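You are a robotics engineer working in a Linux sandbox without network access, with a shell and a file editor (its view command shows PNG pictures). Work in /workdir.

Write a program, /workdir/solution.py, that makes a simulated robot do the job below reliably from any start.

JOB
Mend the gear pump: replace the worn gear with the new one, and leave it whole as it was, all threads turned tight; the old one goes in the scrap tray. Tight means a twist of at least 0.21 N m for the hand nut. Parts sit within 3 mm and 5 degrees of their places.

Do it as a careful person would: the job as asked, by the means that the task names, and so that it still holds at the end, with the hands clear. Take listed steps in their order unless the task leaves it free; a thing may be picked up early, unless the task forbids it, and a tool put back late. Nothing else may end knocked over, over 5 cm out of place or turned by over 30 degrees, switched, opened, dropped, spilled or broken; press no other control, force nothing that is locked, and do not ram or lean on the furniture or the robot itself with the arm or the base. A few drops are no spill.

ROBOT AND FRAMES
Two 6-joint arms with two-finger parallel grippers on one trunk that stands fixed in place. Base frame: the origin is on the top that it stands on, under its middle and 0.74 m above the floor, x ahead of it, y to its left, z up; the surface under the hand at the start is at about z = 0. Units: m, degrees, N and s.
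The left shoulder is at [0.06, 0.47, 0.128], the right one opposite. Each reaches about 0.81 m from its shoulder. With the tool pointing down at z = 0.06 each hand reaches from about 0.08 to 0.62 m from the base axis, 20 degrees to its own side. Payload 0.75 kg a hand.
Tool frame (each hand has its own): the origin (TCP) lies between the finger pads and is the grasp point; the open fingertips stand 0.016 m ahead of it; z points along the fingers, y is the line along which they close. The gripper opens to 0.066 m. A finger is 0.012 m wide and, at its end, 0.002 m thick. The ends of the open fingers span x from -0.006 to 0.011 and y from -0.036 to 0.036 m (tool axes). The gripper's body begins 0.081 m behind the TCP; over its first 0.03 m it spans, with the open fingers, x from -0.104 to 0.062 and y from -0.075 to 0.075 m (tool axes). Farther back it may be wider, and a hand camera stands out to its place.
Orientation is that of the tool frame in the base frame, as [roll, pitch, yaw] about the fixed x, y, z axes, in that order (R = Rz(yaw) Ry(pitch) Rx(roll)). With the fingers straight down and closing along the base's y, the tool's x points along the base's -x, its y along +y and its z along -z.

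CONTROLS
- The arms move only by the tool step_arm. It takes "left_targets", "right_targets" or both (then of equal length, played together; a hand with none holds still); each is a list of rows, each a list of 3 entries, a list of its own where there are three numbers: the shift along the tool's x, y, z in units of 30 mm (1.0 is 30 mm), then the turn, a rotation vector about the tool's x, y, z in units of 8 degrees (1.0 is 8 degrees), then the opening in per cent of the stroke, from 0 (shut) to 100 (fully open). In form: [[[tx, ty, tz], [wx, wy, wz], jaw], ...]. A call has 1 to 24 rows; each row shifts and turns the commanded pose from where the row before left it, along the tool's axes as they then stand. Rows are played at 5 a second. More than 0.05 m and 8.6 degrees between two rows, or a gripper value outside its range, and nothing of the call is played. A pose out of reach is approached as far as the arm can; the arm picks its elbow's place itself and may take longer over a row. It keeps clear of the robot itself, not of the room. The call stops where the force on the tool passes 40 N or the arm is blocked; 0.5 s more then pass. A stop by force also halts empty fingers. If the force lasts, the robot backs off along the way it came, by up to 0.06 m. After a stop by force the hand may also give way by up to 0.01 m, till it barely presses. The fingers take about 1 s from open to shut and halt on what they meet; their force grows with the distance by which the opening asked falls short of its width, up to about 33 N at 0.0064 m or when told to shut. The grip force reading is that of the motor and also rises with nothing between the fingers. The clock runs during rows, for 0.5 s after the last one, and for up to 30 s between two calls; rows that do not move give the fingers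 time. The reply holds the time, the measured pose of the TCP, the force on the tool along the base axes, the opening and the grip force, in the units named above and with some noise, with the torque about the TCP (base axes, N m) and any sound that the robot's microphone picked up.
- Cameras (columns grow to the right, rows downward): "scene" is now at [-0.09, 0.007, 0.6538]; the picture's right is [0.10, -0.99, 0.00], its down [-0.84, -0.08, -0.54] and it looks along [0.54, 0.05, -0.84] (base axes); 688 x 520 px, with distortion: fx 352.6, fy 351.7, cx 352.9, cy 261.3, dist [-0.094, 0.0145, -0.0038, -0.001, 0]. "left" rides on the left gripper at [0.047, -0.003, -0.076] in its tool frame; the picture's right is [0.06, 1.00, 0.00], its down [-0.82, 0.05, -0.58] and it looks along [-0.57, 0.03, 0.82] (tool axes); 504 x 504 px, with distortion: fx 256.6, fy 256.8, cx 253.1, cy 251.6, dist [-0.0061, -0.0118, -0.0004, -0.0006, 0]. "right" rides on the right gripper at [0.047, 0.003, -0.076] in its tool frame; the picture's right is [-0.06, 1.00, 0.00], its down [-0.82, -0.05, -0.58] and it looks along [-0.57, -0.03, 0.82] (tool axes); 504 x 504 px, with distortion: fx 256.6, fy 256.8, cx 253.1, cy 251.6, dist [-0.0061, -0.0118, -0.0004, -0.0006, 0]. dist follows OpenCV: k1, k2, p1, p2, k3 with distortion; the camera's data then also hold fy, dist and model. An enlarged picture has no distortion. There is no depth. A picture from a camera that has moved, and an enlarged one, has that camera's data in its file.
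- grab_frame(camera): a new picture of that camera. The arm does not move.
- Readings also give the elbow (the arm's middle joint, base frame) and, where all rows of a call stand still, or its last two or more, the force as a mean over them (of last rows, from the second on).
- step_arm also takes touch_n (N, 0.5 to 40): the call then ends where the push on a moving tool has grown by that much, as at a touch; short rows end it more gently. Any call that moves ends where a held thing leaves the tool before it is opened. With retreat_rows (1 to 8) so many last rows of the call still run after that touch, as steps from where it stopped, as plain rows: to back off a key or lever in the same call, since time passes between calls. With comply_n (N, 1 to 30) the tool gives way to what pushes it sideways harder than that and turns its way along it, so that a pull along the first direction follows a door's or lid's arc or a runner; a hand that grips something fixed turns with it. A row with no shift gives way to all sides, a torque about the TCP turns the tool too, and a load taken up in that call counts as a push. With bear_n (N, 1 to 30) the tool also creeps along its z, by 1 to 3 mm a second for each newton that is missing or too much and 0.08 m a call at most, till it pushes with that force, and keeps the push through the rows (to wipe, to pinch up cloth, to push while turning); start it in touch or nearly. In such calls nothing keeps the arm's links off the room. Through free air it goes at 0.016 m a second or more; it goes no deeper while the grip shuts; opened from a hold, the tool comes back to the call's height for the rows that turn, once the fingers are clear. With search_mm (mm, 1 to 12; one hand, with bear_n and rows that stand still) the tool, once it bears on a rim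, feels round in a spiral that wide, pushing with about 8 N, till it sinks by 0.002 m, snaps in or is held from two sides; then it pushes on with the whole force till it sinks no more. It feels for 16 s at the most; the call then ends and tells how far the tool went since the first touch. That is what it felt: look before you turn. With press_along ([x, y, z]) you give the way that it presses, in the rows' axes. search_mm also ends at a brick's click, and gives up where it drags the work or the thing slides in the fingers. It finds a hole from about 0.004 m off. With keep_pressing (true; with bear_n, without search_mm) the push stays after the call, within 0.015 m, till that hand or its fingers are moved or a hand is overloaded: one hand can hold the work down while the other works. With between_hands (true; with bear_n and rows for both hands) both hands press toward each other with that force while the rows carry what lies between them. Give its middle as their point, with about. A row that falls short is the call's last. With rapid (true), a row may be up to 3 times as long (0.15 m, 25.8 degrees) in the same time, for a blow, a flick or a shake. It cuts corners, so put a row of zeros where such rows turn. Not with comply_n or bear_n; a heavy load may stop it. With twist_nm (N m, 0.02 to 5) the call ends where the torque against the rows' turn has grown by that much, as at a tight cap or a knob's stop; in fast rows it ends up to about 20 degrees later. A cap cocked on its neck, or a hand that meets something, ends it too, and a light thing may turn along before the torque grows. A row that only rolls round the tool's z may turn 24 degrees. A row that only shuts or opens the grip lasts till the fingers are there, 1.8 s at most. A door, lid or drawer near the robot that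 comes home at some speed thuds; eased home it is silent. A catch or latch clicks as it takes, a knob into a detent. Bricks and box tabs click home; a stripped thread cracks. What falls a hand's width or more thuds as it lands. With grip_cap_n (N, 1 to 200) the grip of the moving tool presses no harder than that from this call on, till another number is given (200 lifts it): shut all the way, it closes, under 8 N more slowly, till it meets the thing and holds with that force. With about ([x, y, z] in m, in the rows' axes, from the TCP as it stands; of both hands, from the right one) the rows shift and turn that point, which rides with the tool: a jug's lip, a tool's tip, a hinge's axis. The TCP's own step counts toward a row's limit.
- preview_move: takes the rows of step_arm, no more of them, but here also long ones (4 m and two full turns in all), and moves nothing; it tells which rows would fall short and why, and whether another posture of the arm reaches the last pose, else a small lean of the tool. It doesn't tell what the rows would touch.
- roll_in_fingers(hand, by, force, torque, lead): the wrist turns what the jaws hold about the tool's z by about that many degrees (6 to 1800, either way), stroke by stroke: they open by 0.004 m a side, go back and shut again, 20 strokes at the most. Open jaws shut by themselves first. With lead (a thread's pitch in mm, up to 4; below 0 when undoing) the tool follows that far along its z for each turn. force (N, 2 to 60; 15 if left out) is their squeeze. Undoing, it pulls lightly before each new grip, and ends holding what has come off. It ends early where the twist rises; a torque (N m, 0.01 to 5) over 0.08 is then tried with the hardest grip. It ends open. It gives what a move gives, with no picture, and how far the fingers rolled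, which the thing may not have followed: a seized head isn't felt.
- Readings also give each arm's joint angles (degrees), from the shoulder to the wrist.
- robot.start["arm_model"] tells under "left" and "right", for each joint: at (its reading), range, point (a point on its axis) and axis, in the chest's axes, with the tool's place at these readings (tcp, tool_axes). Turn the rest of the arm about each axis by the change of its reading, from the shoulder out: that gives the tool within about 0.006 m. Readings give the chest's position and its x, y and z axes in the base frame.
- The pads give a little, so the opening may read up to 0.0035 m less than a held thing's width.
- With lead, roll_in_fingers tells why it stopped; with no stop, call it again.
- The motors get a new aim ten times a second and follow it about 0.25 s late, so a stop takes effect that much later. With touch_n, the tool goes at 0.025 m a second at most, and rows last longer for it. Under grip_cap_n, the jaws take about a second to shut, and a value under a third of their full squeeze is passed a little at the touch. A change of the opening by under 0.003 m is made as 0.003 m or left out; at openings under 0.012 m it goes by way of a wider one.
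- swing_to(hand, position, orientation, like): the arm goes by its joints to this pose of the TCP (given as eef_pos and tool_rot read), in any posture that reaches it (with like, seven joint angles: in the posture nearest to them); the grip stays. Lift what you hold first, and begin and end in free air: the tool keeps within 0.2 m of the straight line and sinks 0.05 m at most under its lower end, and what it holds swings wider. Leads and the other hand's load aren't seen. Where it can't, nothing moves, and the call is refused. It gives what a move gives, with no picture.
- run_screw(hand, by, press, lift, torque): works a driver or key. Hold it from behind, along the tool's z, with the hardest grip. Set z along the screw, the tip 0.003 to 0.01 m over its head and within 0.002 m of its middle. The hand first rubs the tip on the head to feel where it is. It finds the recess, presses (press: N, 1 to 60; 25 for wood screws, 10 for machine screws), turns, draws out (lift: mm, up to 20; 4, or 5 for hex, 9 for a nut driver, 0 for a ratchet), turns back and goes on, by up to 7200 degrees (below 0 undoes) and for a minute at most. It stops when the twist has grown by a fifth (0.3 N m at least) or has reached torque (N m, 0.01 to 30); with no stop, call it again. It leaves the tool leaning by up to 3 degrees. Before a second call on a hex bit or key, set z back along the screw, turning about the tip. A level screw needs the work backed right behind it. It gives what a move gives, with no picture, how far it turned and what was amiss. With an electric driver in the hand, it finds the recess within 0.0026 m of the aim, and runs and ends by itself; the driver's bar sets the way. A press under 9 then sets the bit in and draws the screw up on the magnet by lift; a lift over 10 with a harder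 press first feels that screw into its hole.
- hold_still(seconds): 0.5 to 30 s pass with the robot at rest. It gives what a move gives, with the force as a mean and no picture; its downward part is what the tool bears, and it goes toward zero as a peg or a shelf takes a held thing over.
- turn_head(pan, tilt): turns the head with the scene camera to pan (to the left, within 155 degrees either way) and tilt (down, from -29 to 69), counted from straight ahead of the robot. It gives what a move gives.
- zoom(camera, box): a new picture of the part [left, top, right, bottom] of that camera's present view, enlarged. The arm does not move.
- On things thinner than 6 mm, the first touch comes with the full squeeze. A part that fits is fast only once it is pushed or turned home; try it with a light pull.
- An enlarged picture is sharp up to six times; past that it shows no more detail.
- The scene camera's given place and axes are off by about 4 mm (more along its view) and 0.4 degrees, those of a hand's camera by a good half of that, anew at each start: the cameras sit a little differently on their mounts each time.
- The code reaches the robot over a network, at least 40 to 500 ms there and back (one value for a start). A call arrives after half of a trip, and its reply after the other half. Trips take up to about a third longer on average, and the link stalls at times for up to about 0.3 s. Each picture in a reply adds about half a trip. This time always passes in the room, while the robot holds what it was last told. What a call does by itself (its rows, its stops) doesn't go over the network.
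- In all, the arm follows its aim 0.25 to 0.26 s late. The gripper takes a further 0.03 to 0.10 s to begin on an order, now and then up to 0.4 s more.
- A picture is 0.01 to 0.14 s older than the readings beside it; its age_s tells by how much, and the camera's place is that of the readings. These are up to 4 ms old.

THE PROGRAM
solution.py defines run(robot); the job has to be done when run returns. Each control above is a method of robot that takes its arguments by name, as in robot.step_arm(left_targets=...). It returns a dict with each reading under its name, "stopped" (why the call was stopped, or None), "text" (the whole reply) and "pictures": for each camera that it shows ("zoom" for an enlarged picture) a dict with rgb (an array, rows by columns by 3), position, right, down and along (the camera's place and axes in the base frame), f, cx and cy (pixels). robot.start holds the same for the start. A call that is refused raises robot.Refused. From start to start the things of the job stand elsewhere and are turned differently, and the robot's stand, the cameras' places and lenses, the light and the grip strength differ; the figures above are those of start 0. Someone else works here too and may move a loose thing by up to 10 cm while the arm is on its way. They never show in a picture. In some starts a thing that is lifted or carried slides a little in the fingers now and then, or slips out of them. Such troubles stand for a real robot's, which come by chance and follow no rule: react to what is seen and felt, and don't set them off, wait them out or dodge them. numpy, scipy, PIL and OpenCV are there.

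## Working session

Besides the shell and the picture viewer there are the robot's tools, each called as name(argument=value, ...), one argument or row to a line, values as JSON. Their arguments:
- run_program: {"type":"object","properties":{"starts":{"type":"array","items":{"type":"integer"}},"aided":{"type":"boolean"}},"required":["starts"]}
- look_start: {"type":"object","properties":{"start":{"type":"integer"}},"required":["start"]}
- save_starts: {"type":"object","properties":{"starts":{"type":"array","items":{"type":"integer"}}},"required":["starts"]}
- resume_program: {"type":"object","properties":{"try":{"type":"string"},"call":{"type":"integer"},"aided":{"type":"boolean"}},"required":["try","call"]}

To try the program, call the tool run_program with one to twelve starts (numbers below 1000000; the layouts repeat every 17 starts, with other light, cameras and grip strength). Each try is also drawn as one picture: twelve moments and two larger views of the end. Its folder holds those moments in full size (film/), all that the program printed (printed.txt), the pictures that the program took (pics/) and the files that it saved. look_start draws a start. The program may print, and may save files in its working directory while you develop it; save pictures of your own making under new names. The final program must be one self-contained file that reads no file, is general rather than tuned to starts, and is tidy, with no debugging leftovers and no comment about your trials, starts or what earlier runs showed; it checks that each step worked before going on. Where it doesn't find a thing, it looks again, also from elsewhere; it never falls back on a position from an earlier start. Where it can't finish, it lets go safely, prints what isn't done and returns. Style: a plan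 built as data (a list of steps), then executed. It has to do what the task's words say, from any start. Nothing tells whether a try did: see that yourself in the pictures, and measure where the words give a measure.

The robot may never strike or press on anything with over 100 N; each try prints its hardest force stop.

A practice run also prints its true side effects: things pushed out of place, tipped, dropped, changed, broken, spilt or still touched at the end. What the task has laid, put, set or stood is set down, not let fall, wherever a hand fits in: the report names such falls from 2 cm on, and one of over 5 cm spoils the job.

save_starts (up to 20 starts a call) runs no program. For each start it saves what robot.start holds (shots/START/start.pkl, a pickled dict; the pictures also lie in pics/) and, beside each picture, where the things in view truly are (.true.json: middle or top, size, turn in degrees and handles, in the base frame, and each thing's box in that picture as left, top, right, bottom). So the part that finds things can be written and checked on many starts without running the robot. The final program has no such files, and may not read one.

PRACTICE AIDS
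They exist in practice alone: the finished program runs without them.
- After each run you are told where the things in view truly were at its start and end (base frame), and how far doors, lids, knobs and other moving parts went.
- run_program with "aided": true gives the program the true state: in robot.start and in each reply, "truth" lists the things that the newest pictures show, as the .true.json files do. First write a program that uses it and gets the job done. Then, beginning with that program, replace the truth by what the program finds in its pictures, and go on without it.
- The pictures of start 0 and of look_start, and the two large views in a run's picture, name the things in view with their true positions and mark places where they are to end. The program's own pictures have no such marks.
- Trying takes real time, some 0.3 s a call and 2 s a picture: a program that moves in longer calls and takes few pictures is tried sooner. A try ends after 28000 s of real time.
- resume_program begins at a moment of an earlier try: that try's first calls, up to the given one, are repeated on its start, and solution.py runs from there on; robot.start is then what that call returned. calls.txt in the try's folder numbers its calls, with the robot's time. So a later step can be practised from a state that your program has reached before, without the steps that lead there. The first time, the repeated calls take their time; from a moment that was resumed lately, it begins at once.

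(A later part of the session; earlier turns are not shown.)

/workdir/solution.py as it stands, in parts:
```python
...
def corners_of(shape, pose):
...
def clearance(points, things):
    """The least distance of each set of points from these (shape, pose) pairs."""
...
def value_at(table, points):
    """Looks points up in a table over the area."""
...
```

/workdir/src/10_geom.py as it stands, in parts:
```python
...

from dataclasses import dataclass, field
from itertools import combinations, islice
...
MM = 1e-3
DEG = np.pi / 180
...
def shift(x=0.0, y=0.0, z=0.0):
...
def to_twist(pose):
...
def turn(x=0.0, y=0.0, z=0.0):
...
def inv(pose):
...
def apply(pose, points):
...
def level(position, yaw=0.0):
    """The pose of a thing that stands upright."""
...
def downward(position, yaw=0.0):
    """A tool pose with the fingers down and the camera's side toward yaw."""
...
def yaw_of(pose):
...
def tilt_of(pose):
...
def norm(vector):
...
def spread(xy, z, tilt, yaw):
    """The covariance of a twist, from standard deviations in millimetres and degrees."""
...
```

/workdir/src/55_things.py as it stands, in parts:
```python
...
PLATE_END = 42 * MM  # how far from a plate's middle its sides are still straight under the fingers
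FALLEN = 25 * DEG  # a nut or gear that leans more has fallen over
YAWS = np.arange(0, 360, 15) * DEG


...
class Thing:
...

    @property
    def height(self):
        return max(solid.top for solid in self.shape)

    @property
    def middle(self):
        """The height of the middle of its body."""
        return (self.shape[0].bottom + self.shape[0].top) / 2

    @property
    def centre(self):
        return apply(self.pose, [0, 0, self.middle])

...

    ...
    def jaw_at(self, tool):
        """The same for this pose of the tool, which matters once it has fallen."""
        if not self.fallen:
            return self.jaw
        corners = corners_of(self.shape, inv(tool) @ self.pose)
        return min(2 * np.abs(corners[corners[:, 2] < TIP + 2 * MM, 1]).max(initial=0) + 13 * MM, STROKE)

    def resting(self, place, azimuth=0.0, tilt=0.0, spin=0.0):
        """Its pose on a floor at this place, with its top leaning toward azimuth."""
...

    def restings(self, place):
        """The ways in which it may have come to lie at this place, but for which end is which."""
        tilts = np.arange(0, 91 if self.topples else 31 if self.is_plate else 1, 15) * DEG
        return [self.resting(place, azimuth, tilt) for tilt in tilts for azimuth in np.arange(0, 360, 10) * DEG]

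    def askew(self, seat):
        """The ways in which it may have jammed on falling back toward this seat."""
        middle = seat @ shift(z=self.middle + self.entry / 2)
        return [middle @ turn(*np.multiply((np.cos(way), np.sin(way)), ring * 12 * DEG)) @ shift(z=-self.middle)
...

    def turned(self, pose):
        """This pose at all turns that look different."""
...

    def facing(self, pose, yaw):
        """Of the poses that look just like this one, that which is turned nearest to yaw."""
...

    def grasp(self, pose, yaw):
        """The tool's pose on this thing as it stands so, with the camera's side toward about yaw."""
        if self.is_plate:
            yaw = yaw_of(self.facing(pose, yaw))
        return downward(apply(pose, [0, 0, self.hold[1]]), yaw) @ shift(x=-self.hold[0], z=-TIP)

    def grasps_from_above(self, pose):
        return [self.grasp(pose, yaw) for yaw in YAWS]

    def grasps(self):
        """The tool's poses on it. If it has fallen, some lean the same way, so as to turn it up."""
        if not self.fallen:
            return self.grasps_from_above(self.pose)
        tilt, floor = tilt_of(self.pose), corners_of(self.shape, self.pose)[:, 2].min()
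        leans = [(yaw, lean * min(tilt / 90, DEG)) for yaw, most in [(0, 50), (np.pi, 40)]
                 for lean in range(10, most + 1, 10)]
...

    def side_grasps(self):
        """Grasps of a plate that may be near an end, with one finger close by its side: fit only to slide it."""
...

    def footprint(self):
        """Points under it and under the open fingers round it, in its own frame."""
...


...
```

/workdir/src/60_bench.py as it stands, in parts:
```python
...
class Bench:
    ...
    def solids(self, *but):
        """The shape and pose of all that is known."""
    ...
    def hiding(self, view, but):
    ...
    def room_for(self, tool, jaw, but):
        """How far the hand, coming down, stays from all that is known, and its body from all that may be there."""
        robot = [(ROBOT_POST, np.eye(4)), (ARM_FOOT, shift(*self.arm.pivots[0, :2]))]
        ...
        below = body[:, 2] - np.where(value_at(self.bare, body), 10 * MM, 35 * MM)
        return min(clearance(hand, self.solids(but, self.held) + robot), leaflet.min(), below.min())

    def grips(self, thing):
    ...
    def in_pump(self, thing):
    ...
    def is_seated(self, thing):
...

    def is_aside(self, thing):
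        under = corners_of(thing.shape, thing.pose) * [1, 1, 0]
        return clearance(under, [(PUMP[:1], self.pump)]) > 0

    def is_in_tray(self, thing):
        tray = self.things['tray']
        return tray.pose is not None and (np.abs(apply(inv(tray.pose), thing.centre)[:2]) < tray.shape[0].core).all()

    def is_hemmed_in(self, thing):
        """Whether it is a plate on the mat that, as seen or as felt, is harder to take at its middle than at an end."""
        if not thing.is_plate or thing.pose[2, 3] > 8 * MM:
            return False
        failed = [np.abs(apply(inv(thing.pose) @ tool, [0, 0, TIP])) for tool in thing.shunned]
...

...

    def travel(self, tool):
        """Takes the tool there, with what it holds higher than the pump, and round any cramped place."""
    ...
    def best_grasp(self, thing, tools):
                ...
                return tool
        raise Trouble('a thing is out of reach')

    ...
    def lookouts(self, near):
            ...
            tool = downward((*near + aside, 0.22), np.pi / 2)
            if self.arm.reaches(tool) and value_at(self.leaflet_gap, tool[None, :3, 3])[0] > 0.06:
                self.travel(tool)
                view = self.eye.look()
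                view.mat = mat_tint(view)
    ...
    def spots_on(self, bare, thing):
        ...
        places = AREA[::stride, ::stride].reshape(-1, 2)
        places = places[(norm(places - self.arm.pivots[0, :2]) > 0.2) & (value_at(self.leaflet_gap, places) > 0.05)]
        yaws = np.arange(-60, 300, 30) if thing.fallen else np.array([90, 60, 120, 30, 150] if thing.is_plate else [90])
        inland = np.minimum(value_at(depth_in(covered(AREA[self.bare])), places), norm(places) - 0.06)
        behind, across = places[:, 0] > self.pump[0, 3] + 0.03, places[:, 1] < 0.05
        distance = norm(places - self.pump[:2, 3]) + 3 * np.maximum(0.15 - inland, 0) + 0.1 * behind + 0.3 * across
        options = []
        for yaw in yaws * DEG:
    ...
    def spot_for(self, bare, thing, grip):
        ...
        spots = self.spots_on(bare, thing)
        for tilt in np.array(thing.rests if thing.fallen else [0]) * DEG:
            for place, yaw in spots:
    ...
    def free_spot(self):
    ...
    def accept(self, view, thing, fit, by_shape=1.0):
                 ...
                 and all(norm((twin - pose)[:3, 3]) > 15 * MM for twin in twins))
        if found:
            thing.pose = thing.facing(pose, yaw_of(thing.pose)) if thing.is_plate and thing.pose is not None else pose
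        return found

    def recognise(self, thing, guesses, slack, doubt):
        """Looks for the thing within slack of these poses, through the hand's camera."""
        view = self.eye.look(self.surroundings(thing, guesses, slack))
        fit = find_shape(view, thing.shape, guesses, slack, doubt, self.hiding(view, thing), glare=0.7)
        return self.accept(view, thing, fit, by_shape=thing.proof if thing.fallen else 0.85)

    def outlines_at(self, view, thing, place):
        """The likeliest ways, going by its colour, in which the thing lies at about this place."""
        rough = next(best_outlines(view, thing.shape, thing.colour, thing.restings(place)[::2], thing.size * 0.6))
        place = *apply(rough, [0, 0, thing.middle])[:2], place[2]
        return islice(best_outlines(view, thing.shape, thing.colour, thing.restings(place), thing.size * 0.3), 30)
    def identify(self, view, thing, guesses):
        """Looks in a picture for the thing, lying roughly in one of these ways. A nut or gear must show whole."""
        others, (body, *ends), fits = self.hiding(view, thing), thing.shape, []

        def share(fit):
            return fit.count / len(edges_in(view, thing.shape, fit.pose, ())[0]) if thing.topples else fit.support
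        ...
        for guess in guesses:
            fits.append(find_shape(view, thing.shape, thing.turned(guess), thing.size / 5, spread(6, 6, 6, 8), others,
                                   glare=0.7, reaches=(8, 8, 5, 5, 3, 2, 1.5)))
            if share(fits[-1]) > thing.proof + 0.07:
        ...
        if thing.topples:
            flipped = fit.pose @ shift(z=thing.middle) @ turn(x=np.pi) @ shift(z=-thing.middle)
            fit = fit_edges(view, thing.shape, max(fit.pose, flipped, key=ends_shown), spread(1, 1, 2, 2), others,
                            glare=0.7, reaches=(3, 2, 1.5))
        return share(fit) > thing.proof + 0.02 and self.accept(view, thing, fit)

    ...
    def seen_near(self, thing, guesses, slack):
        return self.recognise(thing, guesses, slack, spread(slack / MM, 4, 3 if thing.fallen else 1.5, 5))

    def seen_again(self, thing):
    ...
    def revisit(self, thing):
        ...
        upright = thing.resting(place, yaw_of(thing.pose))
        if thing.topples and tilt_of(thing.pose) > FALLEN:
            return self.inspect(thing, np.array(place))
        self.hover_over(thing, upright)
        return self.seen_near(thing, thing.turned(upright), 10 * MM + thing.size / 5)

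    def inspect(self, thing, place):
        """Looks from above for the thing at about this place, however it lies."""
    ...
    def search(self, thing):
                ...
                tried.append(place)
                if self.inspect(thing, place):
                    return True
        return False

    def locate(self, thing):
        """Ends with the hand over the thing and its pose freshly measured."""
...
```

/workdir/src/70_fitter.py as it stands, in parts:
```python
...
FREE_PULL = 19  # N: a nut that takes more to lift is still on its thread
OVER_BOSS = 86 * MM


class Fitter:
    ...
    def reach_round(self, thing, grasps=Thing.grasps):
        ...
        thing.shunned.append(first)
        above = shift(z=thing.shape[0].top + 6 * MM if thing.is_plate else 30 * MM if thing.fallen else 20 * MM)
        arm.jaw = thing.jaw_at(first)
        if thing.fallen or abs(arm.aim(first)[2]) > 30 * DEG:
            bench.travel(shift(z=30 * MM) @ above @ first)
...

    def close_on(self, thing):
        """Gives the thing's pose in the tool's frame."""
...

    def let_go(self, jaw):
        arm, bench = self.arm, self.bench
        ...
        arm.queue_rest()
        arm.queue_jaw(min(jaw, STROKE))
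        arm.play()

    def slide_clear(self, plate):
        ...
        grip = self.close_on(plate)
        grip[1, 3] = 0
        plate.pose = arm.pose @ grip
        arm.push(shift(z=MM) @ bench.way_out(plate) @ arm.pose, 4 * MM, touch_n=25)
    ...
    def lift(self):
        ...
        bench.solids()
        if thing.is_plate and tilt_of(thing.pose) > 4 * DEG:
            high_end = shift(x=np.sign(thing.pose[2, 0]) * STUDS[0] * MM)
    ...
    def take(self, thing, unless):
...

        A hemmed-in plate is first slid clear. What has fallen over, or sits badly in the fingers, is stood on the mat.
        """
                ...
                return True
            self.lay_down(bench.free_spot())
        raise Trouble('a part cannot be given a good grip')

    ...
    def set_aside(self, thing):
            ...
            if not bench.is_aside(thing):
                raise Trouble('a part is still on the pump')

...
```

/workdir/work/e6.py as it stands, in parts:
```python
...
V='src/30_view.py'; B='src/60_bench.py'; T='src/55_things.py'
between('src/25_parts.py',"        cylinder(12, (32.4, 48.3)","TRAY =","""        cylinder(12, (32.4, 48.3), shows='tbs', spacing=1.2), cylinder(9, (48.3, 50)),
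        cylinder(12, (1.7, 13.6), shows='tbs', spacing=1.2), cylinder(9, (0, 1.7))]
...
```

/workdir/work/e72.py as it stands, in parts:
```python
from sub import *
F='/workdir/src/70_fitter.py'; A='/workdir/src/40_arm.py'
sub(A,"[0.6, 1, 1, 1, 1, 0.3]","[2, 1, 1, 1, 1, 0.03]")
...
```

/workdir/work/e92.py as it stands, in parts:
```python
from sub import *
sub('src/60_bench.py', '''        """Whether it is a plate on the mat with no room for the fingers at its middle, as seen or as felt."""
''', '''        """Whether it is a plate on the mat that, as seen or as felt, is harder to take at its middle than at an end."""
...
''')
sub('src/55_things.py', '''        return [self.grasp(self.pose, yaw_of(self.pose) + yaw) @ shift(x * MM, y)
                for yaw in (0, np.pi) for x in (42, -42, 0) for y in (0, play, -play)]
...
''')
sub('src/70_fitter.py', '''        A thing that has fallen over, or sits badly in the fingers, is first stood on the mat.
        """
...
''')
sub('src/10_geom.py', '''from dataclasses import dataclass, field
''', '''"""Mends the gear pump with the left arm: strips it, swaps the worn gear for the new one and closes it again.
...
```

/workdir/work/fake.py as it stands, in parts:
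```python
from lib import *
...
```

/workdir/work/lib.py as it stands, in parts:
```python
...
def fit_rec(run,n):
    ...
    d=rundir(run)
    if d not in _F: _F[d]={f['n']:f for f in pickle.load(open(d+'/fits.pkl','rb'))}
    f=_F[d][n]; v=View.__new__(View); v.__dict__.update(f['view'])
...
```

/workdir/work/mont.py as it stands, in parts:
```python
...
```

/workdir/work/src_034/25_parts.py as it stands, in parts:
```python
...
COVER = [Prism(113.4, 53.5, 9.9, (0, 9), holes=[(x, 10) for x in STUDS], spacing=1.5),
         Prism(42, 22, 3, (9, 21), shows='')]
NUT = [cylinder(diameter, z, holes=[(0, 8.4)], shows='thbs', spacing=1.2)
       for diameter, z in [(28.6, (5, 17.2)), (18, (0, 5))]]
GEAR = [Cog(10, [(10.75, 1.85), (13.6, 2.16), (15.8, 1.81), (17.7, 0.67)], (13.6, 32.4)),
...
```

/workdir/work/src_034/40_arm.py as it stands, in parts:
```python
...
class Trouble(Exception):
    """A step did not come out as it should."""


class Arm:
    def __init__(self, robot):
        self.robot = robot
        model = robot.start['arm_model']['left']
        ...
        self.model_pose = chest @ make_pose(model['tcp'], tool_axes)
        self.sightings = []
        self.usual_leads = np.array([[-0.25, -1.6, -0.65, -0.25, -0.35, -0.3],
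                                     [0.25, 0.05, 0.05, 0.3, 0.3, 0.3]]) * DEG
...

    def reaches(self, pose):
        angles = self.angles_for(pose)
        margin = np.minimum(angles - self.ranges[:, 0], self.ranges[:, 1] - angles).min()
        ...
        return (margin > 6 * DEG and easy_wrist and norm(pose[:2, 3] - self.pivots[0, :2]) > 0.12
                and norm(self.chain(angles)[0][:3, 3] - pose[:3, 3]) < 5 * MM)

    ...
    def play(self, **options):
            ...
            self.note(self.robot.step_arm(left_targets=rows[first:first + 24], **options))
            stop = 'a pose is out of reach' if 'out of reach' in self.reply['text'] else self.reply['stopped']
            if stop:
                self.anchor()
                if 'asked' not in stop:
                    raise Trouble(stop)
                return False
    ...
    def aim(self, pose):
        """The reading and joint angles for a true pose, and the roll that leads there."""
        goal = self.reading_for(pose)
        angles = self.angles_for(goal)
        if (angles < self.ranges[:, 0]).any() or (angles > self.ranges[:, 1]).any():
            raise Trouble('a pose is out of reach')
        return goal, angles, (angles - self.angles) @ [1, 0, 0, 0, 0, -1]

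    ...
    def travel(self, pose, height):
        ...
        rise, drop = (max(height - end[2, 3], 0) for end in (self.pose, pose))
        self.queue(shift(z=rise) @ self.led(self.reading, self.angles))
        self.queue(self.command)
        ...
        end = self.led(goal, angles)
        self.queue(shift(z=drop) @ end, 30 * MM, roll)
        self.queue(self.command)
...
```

```bash
cd /workdir; cat mk; ./mk 2>&1 | tail -2; cmp solution.py work/sol_039.py && echo "src builds the same"; nproc
```

```text
#!/bin/bash
# mk [job] : build solution.py (with a job: wrapped for development)
cd /workdir
if [ -z "$1" ]; then cat src/*.py > solution.py; else cat src/*.py work/dev.py work/$1.py > solution.py; fi
python3 -m py_compile solution.py && wc -l solution.py
1853 solution.py
src builds the same
2
```

```bash
cd /workdir && cp -r src work/src_039
cat work/j7.py; cat > work/t73.py <<'EOF'
from fake import *
f,b=bench_for(0); a=f.arm
print(a.pivots, a.axes, a.ranges/DEG, a.model_angles/DEG, a.model_pose,sep='\n')
print('pivots in tool',apply(inv(a.model_pose),a.pivots))
for z in (.018,.06,.1,.13,.18,.25):
    for d in np.arange(.45,.65,.002):
        p=downward((.06+d*np.cos(-1),.47+d*np.sin(-1),z),np.pi/2)
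        if not a.reaches(p): break
        q=a.angles_for(p)
    print(z,round(d,3),q/DEG)
EOF
work/py work/t73.py; ls shots; grep -h "recognise \(cover\|wear plate\|bearing plate\) True" runs/037_*/calls.log | awk '{print}' | sed -E 's/.*recognise (.*) True sup ([0-9.]+) tilt ([0-9]+) centre \[(.*)\]/\1|\2|\3|\4/' | python3 -c "
import sys,numpy as np,collections
D=collections.defaultdict(list)
for l in sys.stdin:
    n,s,t,c=l.split('|'); c=list(map(float,c.split()))
    if c[2]<22: D[n].append((float(s),float(t),c[2]))
for n,v in D.items(): print(n,len(v),np.percentile(v,[0,5,50,95,100],axis=0).T.round(2).tolist())
"
```

```text
ATTEMPTS=6
DONE=set(); STEP=[0]
_lift=Fitter.lift
def lift(self):
    """fault injection: the first lift of each step ends with the part let fall"""
    a=self.arm; b=self.bench; z0=a.pose[2,3]; _lift(self)
    if STEP[0] in DONE or STEP[0] not in WHICH: return
    DONE.add(STEP[0]); rng=np.random.default_rng(G.start*100+STEP[0]); name=next(k for k,v in b.things.items() if v is b.held)
    dz=max(z0+rng.uniform(28,42)*MM-a.pose[2,3],0)
    a.push(shift(*rng.normal(0,1.5*MM,2),dz)@a.pose,7*MM)
    a.queue_jaw(min(a.opening+6*MM,STROKE)); a.play(); a.queue(shift(z=12*MM)@a.command); a.queue_jaw(0); a.play(); G.robot.grab_frame(camera='left')
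    c=min([t for t in G.truth if name.split()[-1] in t['name'] and (name in t['name'] or 'nut' in name or 'cover' in name)] or [None],key=lambda t:t and norm(np.array(t['centre'])-a.pose[:3,3]))
    print('  drop',name,'c%d'%G.robot.n,c and (np.round(apply(inv(PP()),c['centre'])/MM),c.get('tilt')))
Fitter.lift=lift
WHICH=range(1,14)
_print=print
def print(*a):
    (log if 'fingers hold nothing' in str(a[0]) else _print)(*a)
def job(fitter,first):
    for n in range(first,len(PLAN)):
        STEP[0]=n
        if not steps(fitter,n,n+1): break
[[0.06 0.47 0.08]
 [0.06 0.47 0.13]
 [0.02 0.48 0.43]
 [0.21 0.44 0.46]
 [0.31 0.42 0.48]
 [0.31 0.42 0.37]]
[[ 0.    0.   -1.  ]
 [ 0.19  0.98  0.  ]
 [ 0.19  0.98  0.  ]
 [-0.97  0.19 -0.15]
 [ 0.19  0.98  0.  ]
 [ 0.01 -0.    1.  ]]
[[-175.  175.]
 [-104.   70.]
 [   2.  178.]
 [-175.  175.]
 [-105.  126.]
 [-175.  175.]]
[ 10.93 -19.6  100.8   -0.07  99.21  10.82]
[[-1.    0.   -0.01  0.31]
 [ 0.    1.    0.    0.42]
 [ 0.01  0.   -1.    0.28]
 [ 0.    0.    0.    1.  ]]
pivots in tool [[ 0.24  0.05  0.2 ]
 [ 0.25  0.05  0.15]
 [ 0.29  0.06 -0.15]
 [ 0.1   0.02 -0.18]
 [-0.    0.   -0.2 ]
 [-0.    0.   -0.1 ]]
0.018 0.596 [ 57.24  62.97  25.74  -0.06  91.26 -32.74]
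0.06 0.592 [ 57.24  62.76  18.1   -0.07  99.12 -32.75]
0.1 0.588 [ 57.25  63.39   9.27  -0.07 107.32 -32.76]
0.13 0.572 [ 57.25  55.97  17.88  -0.07 106.13 -32.75]
0.18 0.554 [ 57.25  51.49  16.79  -0.07 111.7  -32.76]
0.25 0.514 [ 57.26  43.24  18.03  -0.07 118.7  -32.76]
0
1
10
11
12
13
14
15
16
2
3
4
5
6
7
8
9
cover 37 [[1.0, 1.0, 1.0, 1.0, 1.0], [0.0, 0.0, 0.0, 1.0, 1.0], [7.52, 8.46, 10.02, 11.31, 12.07]]
bearing plate 41 [[1.0, 1.0, 1.0, 1.0, 1.0], [0.0, 0.0, 0.0, 1.0, 1.0], [3.04, 3.56, 5.57, 20.09, 21.25]]
wear plate 39 [[1.0, 1.0, 1.0, 1.0, 1.0], [0.0, 0.0, 0.0, 1.0, 1.0], [1.76, 2.02, 4.15, 15.65, 21.73]]
```

```bash
cd /workdir && cat > work/t74.py <<'EOF'
from lib import *
import os
def boss_support(v,pose,B,others=()):
    return fit_edges(v,B,pose,spread(.7,.7,.5,.5),others,reaches=(3,2,1.5),glare=.7)
Bs={'42x22':[Prism(42,22,3,(9,21),shows='t',spacing=1.5)],'40x20':[Prism(40,20,3,(9,21),shows='t',spacing=1.5)],'44x24':[Prism(44,24,3,(9,20),shows='t',spacing=1.5)]}
out={k:[] for k in Bs}; ims=[]
for d in sorted(glob.glob('runs/037_*')):
    run=d.split('/')[-1].replace('start','')
    F=[f for f in pickle.load(open(d+'/fits.pkl','rb')) if f['name']=='COVER']
    for f in F:
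        v,_=fit_rec(run,f['n']); P=v.pose@f['pose']
        if P[2,3]>.006: continue
        for k,B in Bs.items():
            fit=boss_support(v,f['pose'],B); out[k].append(fit.support)
        if len(ims)<6 and len(out[k])%6==0: ims.append(draw(v,[(Bs['42x22'],f['pose'])],1))
for k,v in out.items(): print(k,len(v),np.percentile(v,[0,5,25,50,100]))
def pic(run,n):
    p=glob.glob(rundir(run)+'/pics/%03d_*.png'%n)[0]; j=json.load(open(p[:-4]+'.json')); j['rgb']=cv2.imread(p)[...,::-1]; j.setdefault('f',j.get('fx')); return View(j)
for n,yaw in((140,95),(136,95),(296,95)):
    v=pic('040_118',n)
    fit=find_shape(v,COVER,[level((.111,.252,.012),(yaw+k)*DEG) for k in range(-9,10,3)],.03,spread(8,8,4,5),reaches=(8,8,5,5,3,2,1.5))
    print(n,fit.support,show_pose(v.pose@fit.pose),[round(boss_support(v,fit.pose,B).support,2) for B in Bs.values()])
    ims.append(draw(v,[(COVER,fit.pose),(Bs['42x22'],fit.pose)],1))
mont(ims,'work/a.png',5,None,(330,330))
EOF
work/py work/t74.py
```

```text
42x22 39 [0.   0.63 0.77 0.85 0.98]
40x20 39 [0.   0.82 0.93 0.96 0.99]
44x24 39 [0.   0.55 0.64 0.82 0.95]
140 1.0 [121.77 259.22  14.58] yaw 91.5 tilt 2.1 [-0.02 -0.03  1.  ] [np.float64(0.01), np.float64(0.05), np.float64(0.05)]
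136 0.9224489795918367 [119.6  261.7   13.57] yaw 91.6 tilt 2.0 [-0.01 -0.03  1.  ] [np.float64(0.02), np.float64(0.04), np.float64(0.0)]
296 0.8403041825095057 [120.11 259.38  14.61] yaw 91.6 tilt 2.1 [-0.02 -0.03  1.  ] [np.float64(0.17), np.float64(0.14), np.float64(0.13)]
```

View /workdir/work/a.png

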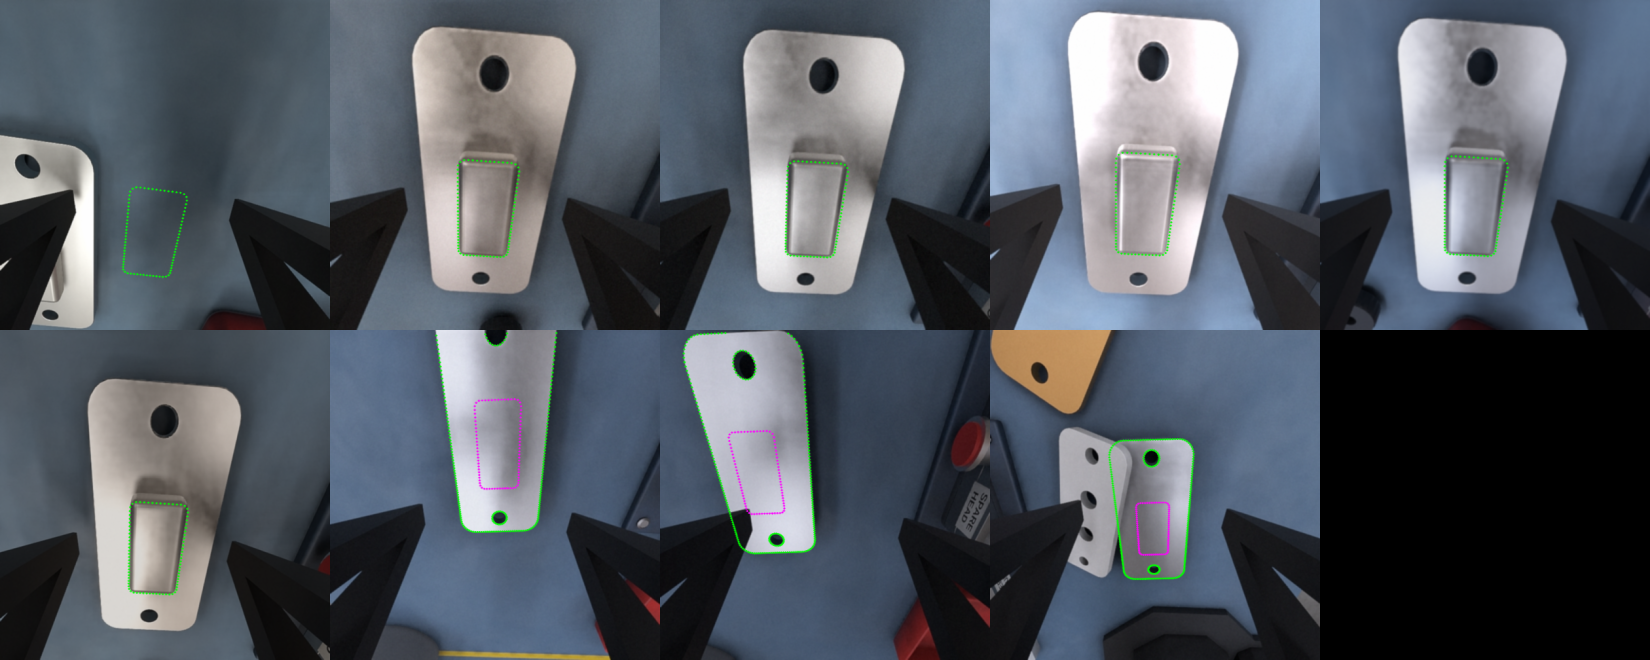

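```bash
cd /workdir && cat > work/e100.py <<'EOF'
from sub import *
P='src/25_parts.py'; A='src/40_arm.py'; T='src/55_things.py'; B='src/60_bench.py'; F='src/70_fitter.py'
sub(P,"""         Prism(42, 22, 3, (9, 21), shows='')]
""","""         Prism(42, 22, 3, (9, 21), shows='')]
BOSS_TOP = [Prism(40, 20, 3, (9, 21), shows='t', spacing=1.5)]
""")
# ---- reach
sub(A,'''    """A step did not come out as it should."""
''','''    """A step did not come out as it should."""


class OutOfReach(Trouble):
    """The arm cannot take a pose."""
''')
sub(A,"""        self.sightings = []
""","""        self.wrist = apply(inv(self.model_pose), self.pivots[4])
        self.span = norm(np.diff(self.pivots[[1, 2, 4]], axis=0)).sum() - 15 * MM
        self.sightings = []
""")
sub(A,"""    def reaches(self, pose):
""",'''    def overstretched(self, pose):
        return norm(apply(pose, self.wrist) - self.pivots[1]) > self.span

    def eased(self, pose):
        """This pose of the tool, leaning outward about the fingertips if the arm is too short for it."""
        tips = level(apply(pose, [0, 0, TIP]), self.bearing(pose[:2, 3]))
        leaning = (tips @ turn(y=-lean * DEG) @ inv(tips) @ pose for lean in range(40))
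        return next((each for each in leaning if not self.overstretched(each)), pose)

    def reaches(self, pose):
''')
sub(A,"""                and norm(self.chain(angles)[0][:3, 3] - pose[:3, 3]) < 5 * MM)""",
"""                and norm(self.chain(angles)[0][:3, 3] - pose[:3, 3]) < 5 * MM and not self.overstretched(pose))""")
sub(A,"""            stop = 'a pose is out of reach' if 'out of reach' in self.reply['text'] else self.reply['stopped']
            if stop:
                self.anchor()
                if 'asked' not in stop:
""","""            stop, short = self.reply['stopped'], 'out of reach' in self.reply['text']
            if stop or short:
                self.anchor()
                if short:
                    raise OutOfReach('the arm could not follow')
                if 'asked' not in stop:
""")
sub(A,"""        goal = self.reading_for(pose)
        angles = self.angles_for(goal)
        if (angles < self.ranges[:, 0]).any() or (angles > self.ranges[:, 1]).any():
            raise Trouble('a pose is out of reach')
""","""        goal = self.eased(self.reading_for(self.eased(pose)))
        angles = self.angles_for(goal)
        if (angles < self.ranges[:, 0]).any() or (angles > self.ranges[:, 1]).any():
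            raise OutOfReach('a pose is out of reach')
""")
sub(A,"self.queue(shift(z=rise) @ self.led(self.reading, self.angles))","self.queue(self.eased(shift(z=rise) @ self.led(self.reading, self.angles)))")
sub(A,"self.queue(shift(z=drop) @ end, 30 * MM, roll)","self.queue(self.eased(shift(z=drop) @ end), 30 * MM, roll)")
# ---- things
sub(T,"""FALLEN = 25 * DEG  # a nut or gear that leans more has fallen over
""","""FALLEN = 25 * DEG  # a nut or gear that leans more has fallen over
ASLANT = 5 * DEG  # a plate that leans more lies on something
""")
sub(T,'''    @property
    def proof(self):''','''    @property
    def overturned(self):
        return self.shape is COVER and self.pose[2, 2] < 0

    @property
    def lies_flat(self):
        """Whether it is level and down on the mat."""
        return tilt_of(self.face_up(self.pose)) < ASLANT and corners_of(self.shape, self.pose)[:, 2].min() < 5 * MM

    @property
    def proof(self):''')
between(T,'    def restings(self, place):','    def askew(','''    def restings(self, place):
        """The ways in which it may have come to lie at this place; but for the cover, either face may be up."""
        tilts = range(15, 91 if self.topples else 61 if self.is_plate else 0, 15)
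        ways = [(0, 0)] + [(tilt, spin) for tilt in tilts for spin in ((0, 90) if self.is_plate else (0,))]
        return [self.resting(place, azimuth, tilt * DEG, spin * DEG)
                for tilt, spin in ways + [(180, 0)] * (self.shape is COVER) for azimuth in np.arange(0, 360, 10) * DEG]

''')
sub(T,'''    def facing(self, pose, yaw):''','''    def flipped(self, pose):
        """This pose with the two faces of the body exchanged."""
        return pose @ shift(z=self.middle) @ turn(x=np.pi) @ shift(z=-self.middle)

    def face_up(self, pose):
        return pose if pose[2, 2] >= 0 else self.flipped(pose)

    def facing(self, pose, yaw):''')
between(T,'    def grasp(self, pose, yaw):','    def grasps_from_above','''    def grasp(self, pose, yaw):
        """The tool's pose on this thing as it stands so, with the camera's side toward about yaw.

        The tool leans with a plate that lies aslant; lengthwise, only part of the way if that is steep.
        """
        behind = shift(x=-self.hold[0], z=-TIP)
        if self.is_plate:
            pose = self.facing(self.face_up(pose), yaw)
            yaw, pitch = yaw_of(pose), np.arcsin(pose[2, 0])
            if tilt_of(pose) > ASLANT:
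                steep = turn(y=pitch - np.clip(pitch, -25 * DEG, 25 * DEG))
                return pose @ shift(z=self.middle) @ steep @ downward((0, 0, self.hold[1] - self.middle)) @ behind
        return downward(apply(pose, [0, 0, self.hold[1]]), yaw) @ behind

''')
sub(T,'''        if not self.fallen:
            return self.grasps_from_above(self.pose)
''','''        if self.is_plate and tilt_of(self.face_up(self.pose)) > ASLANT:
            return self.grasps_along(0)
        if not self.fallen:
            return self.grasps_from_above(self.pose)
''')
between(T,'    def side_grasps(self):','    def footprint','''    def grasps_along(self, *places):
        """Grasps of a plate at these distances from its middle; in some, one finger is close by its side."""
        play = (STROKE - self.width) / 2 - 2.5 * MM
        return [self.grasp(self.pose @ shift(x, y), yaw_of(self.pose) + yaw)
                for yaw in (0, np.pi) for x in places for y in (0, play, -play)]

    def side_grasps(self):
        """Grasps of a plate that may be near an end, and so are fit only to slide it."""
        return self.grasps_along(PLATE_END, -PLATE_END, 0)

    def somersault(self, grasp):
        """The tool's poses that hang a plate up by the end at this grasp, and lay it down there on its other face."""
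        pinch = shift(x=self.hold[0], z=TIP - 3.5 * MM)
        held = (grasp @ pinch)[:3, 3]
        end = self.shape[0].core[0] + self.shape[0].corner
        length, outward = end + PLATE_END, held[:2] - self.pose[:2, 3]
        floor = level((*self.pose[:2, 3], held[2] - self.height + self.middle), np.arctan2(*outward[::-1]))
        path = [(PLATE_END, 50 * MM, 0), (end - 10 * MM, length + 12 * MM, 0), (end - 20 * MM, length + 12 * MM, 40)]
        path += [(end - length * np.sin(angle * DEG), length * np.cos(angle * DEG) + self.middle, lean)
                 for angle, lean in [(20, 40), (40, 30), (60, 18), (75, 8), (87, 0)]]
        facing = turn(z=yaw_of(grasp) - yaw_of(floor))
        return [floor @ shift(x, 0, z) @ turn(y=-lean * DEG) @ facing @ turn(x=np.pi) @ inv(pinch)
                for x, z, lean in path]

''')
# ---- bench
sub(B,'''        """How far the hand, coming down, stays from all that is known, and its body from all that may be there."""''',
'''        """How far the hand, coming down, stays from all that is known, and its body from all that may be there."""''')
sub(B,"""        return min(clearance(hand, self.solids(but, self.held) + robot), leaflet.min(), below.min())""",
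"""        mat = hand[:, 2] + 10 * MM
        return min(clearance(hand, self.solids(but, self.held) + robot), leaflet.min(), below.min(), mat.min())""")
between(B,'    def is_aside(self, thing):','    def is_in_tray','''    def is_aside(self, thing):
        """Whether the thing is off the pump; a plate must also lie flat, and clear of all else."""
        under = corners_of(thing.shape, thing.pose) * [1, 1, 0]
        if thing.is_plate and (self.is_in_tray(thing) or not thing.lies_flat):
            return False
        return clearance(under, [(PUMP[:1], self.pump)]) > 0

    def holds_well(self):
        """Whether the held thing is fit to be put in place as it sits in the fingers."""
        return not self.held.fallen and tilt_of(turn(x=np.pi) @ self.grip) < 35 * DEG

''')
sub(B,'''        """Whether it is a plate on the mat that, as seen or as felt, is harder to take at its middle than at an end."""
        if not thing.is_plate or thing.pose[2, 3] > 8 * MM:
''','''        """Whether it is a plate off the pump that, as seen or felt, is harder to take at its middle than at an end."""
        if not thing.is_plate or corners_of(thing.shape, thing.pose)[:, 2].min() > 25 * MM:
''')
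sub(B,'''    def travel(self, tool):''','''    def somersault_grasps(self, cover):
        """The grasps at the ends of an overturned cover from which there is room to turn it over where it lies."""
        def works(grasp):
            path = [grasp] + cover.somersault(grasp)
            return (all(self.room_for(tool, STROKE, cover) > 2 * MM for tool in path)
                    and all(self.arm.reaches(tool) for tool in path))

        return [grasp for grasp in cover.grasps_along(PLATE_END, -PLATE_END)[::3] if cover.lies_flat and works(grasp)]

    def travel(self, tool):''')
sub(B,"raise Trouble('a thing is out of reach')","raise OutOfReach('a thing is out of reach')")
sub(B,"""            if self.arm.reaches(tool) and value_at(self.leaflet_gap, tool[None, :3, 3])[0] > 0.06:
                self.travel(tool)
""","""            roomy = self.room_for(tool, STROKE, None) > 30 * MM and value_at(self.leaflet_gap, tool[None, :3, 3]) > 0.06
            if roomy and self.arm.reaches(tool):
                with suppress(OutOfReach):
                    self.travel(tool)
""")
sub(B,"""        places = places[(norm(places - self.arm.pivots[0, :2]) > 0.2) & (value_at(self.leaflet_gap, places) > 0.05)]
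""","""        places = places[(norm(places - self.arm.pivots[0, :2]) > 0.2) & (value_at(self.leaflet_gap, places) > 0.05)]
        far = np.maximum(norm(places - self.arm.pivots[0, :2]) - 0.46, 0)
""")
sub(B,"""        distance = norm(places - self.pump[:2, 3]) + 3 * np.maximum(0.15 - inland, 0) + 0.1 * behind + 0.3 * across
""","""        distance = (norm(places - self.pump[:2, 3]) + 3 * np.maximum(0.15 - inland, 0) + 3 * far
                    + 0.1 * behind + 0.3 * across)
""")
sub(B,"for tilt in np.array(thing.rests if thing.fallen else [0]) * DEG:","for tilt in np.array(thing.rests if thing.fallen else [180 * thing.overturned]) * DEG:")
sub(B,"""        if found:
            thing.pose = thing.facing(pose, yaw_of(thing.pose)) if thing.is_plate and thing.pose is not None else pose
        return found
""",'''        if found:
            thing.pose = thing.facing(pose, yaw_of(thing.pose)) if thing.is_plate else pose
            if thing.shape is COVER and thing is not self.held and not self.in_pump(thing):
                thing.pose = self.true_side_up(view, thing)
        return found

    def true_side_up(self, view, cover):
        """The cover's pose: it is overturned if there is room for the boss below it, and none shows on top."""
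        upright = cover.face_up(cover.pose)
        boss = fit_edges(view, BOSS_TOP, inv(view.pose) @ upright, spread(0.7, 0.7, 0.5, 0.5),
                         reaches=(3, 2, 1.5), glare=0.7)
        room = corners_of(COVER, cover.flipped(upright))[:, 2].min() > -6 * MM
        return cover.flipped(upright) if room and boss.support < 0.45 else upright
''')
sub(B,"thing.pose = thing.facing(pose, yaw_of(thing.pose)) if thing.is_plate else pose","thing.pose = thing.facing(pose, yaw_of(thing.pose)) if thing.is_plate and thing.pose is not None else pose")
sub(B,"""            flipped = fit.pose @ shift(z=thing.middle) @ turn(x=np.pi) @ shift(z=-thing.middle)
            fit = fit_edges(view, thing.shape, max(fit.pose, flipped, key=ends_shown), spread(1, 1, 2, 2), others,
                            glare=0.7, reaches=(3, 2, 1.5))
""","""            pose = max(fit.pose, thing.flipped(fit.pose), key=ends_shown)
            fit = fit_edges(view, thing.shape, pose, spread(1, 1, 2, 2), others, glare=0.7, reaches=(3, 2, 1.5))
""")
sub(B,"""            fits.append(find_shape(view, thing.shape, thing.turned(guess), thing.size / 5, spread(6, 6, 6, 8), others,
""","""            fits.append(find_shape(view, thing.shape, thing.turned(guess), slack, spread(6, 6, 6, 8), others,
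""")
sub(B,"""        others, (body, *ends), fits = self.hiding(view, thing), thing.shape, []
""","""        others, (body, *ends), fits = self.hiding(view, thing), thing.shape, []
        slack = thing.size / (2.5 if thing.is_plate else 5)
""")
sub(B,"""        return self.recognise(thing, guesses, slack, spread(slack / MM, 4, 3 if thing.fallen else 1.5, 5))
""","""        return self.recognise(thing, guesses, slack, spread(slack / MM, 4, 3 if tilt_of(guesses[0]) > ASLANT else 1.5, 5))
""")
sub(B,"""        if thing.topples and tilt_of(thing.pose) > FALLEN:
            return self.inspect(thing, np.array(place))
""","""        if thing.topples and tilt_of(thing.pose) > FALLEN:
            return self.inspect(thing, np.array(place))
        if thing.is_plate and tilt_of(thing.pose) > ASLANT and thing.centre[2] < STUD_TOP:
            self.hover_over(thing, level(thing.face_up(thing.pose)[:3, 3], yaw_of(thing.pose)))
            return self.seen_near(thing, [thing.pose], 15 * MM) or self.inspect(thing, np.array(place))
""")
sub(B,"""                if self.inspect(thing, place):
                    return True
        return False

    def locate""","""                with suppress(OutOfReach):
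                    if self.inspect(thing, place):
                        return True
        return False

    def locate""")
sub('src/10_geom.py',"from dataclasses import","from contextlib import suppress\nfrom dataclasses import")
# ---- fitter
sub(F,"""OVER_BOSS = 86 * MM
""","""OVER_BOSS = 86 * MM
LIGHT_GRIP, FULL_GRIP = 12, 200  # N
""")
sub(F,"""        above = shift(z=thing.shape[0].top + 6 * MM if thing.is_plate else 30 * MM if thing.fallen else 20 * MM)
""","""        above = shift(z=30 * MM if thing.fallen else 20 * MM)
        if thing.is_plate:
            above = shift(*-first[:3, 2] * (thing.shape[0].top + 6 * MM))
""")
sub(F,"if thing.fallen or abs(arm.aim(first)[2]) > 30 * DEG:","if thing.fallen or abs(arm.aim(first)[2]) > 30 * DEG or tilt_of(inv(arm.pose) @ first) > 15 * DEG:")
between(F,'    def close_on(self, thing):','    def let_go','''    def close_on(self, thing, force=FULL_GRIP):
        """Gives the thing's pose in the tool's frame."""
        arm, bench = self.arm, self.bench
        grip = inv(arm.pose) @ (thing.pose if thing.is_plate else thing.facing(thing.pose, yaw_of(arm.pose)))
        arm.queue_rest()
        arm.queue_jaw(0)
        arm.play(grip_cap_n=force)
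        if not bench.grips(thing):
            raise Trouble('the fingers did not close on the part')
        thing.shunned.clear()
        return shift(y=-grip[1, 3] * thing.is_plate) @ grip

''')
sub(F,"""        arm.queue_jaw(min(jaw, STROKE))
        arm.play()
""","""        arm.queue_jaw(min(jaw, STROKE))
        arm.play(grip_cap_n=FULL_GRIP)
""")
sub(F,"""        grip[1, 3] = 0
""","")
sub(F,'''    def lift(self):''','''    def turn_over(self, cover):
        """Takes an overturned cover by one end, so lightly that it swings, and lays it down the right way up."""
        arm, bench = self.arm, self.bench
        self.reach_round(cover, bench.somersault_grasps)
        grasp = min(cover.side_grasps(), key=lambda tool: norm(to_twist(inv(arm.pose) @ tool)))
        self.close_on(cover, LIGHT_GRIP)
        arm.load = cover.weight / 2
        for tool in cover.somersault(grasp):
            arm.push(tool, 8 * MM)
        self.let_go(STROKE)
        cover.pose = cover.resting((*cover.pose[:2, 3], 0), yaw_of(cover.pose))
        arm.move(shift(z=50 * MM) @ arm.pose, 15 * MM)

    def lift(self):''')
sub(F,"        if thing.is_plate and tilt_of(thing.pose) > 4 * DEG:","        if thing.is_plate and 4 * DEG < tilt_of(thing.pose) < 45 * DEG and thing.centre[2] > 50 * MM:")
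between(F,'        A hemmed-in plate is first slid clear.','            self.lay_down(bench.free_spot())\n        raise','''        A hemmed-in plate is first slid clear, and an overturned cover turned over. What has fallen over, or sits badly
        in the fingers, is set down on the mat and taken anew.
        """
        bench = self.bench
        for attempt in range(6):
            if bench.held is not thing:
                bench.locate(thing)
                if unless(thing):
                    return False
                if thing.overturned and bench.somersault_grasps(thing):
                    self.turn_over(thing)
                    continue
                if attempt < 2 and bench.is_hemmed_in(thing):
                    self.slide_clear(thing)
                    continue
                self.reach_round(thing)
                bench.grip = (self.unscrew if thing.shape is NUT and bench.is_seated(thing) else self.close_on)(thing)
                bench.held = thing
            self.lift()
            if bench.measure_grip() and bench.holds_well():
                return True
''')
sub(F,"raise Trouble('a part is still on the pump')","raise Trouble('a part is not laid aside')")
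EOF
work/py work/e100.py && ./mk && diff <(cat work/src_039/*.py) solution.py | grep -c '^[<>]'; awk 'length>120{print FILENAME": "FNR}' src/*.py
```

```text
1973 solution.py
208
src/60_bench.py: 384
```

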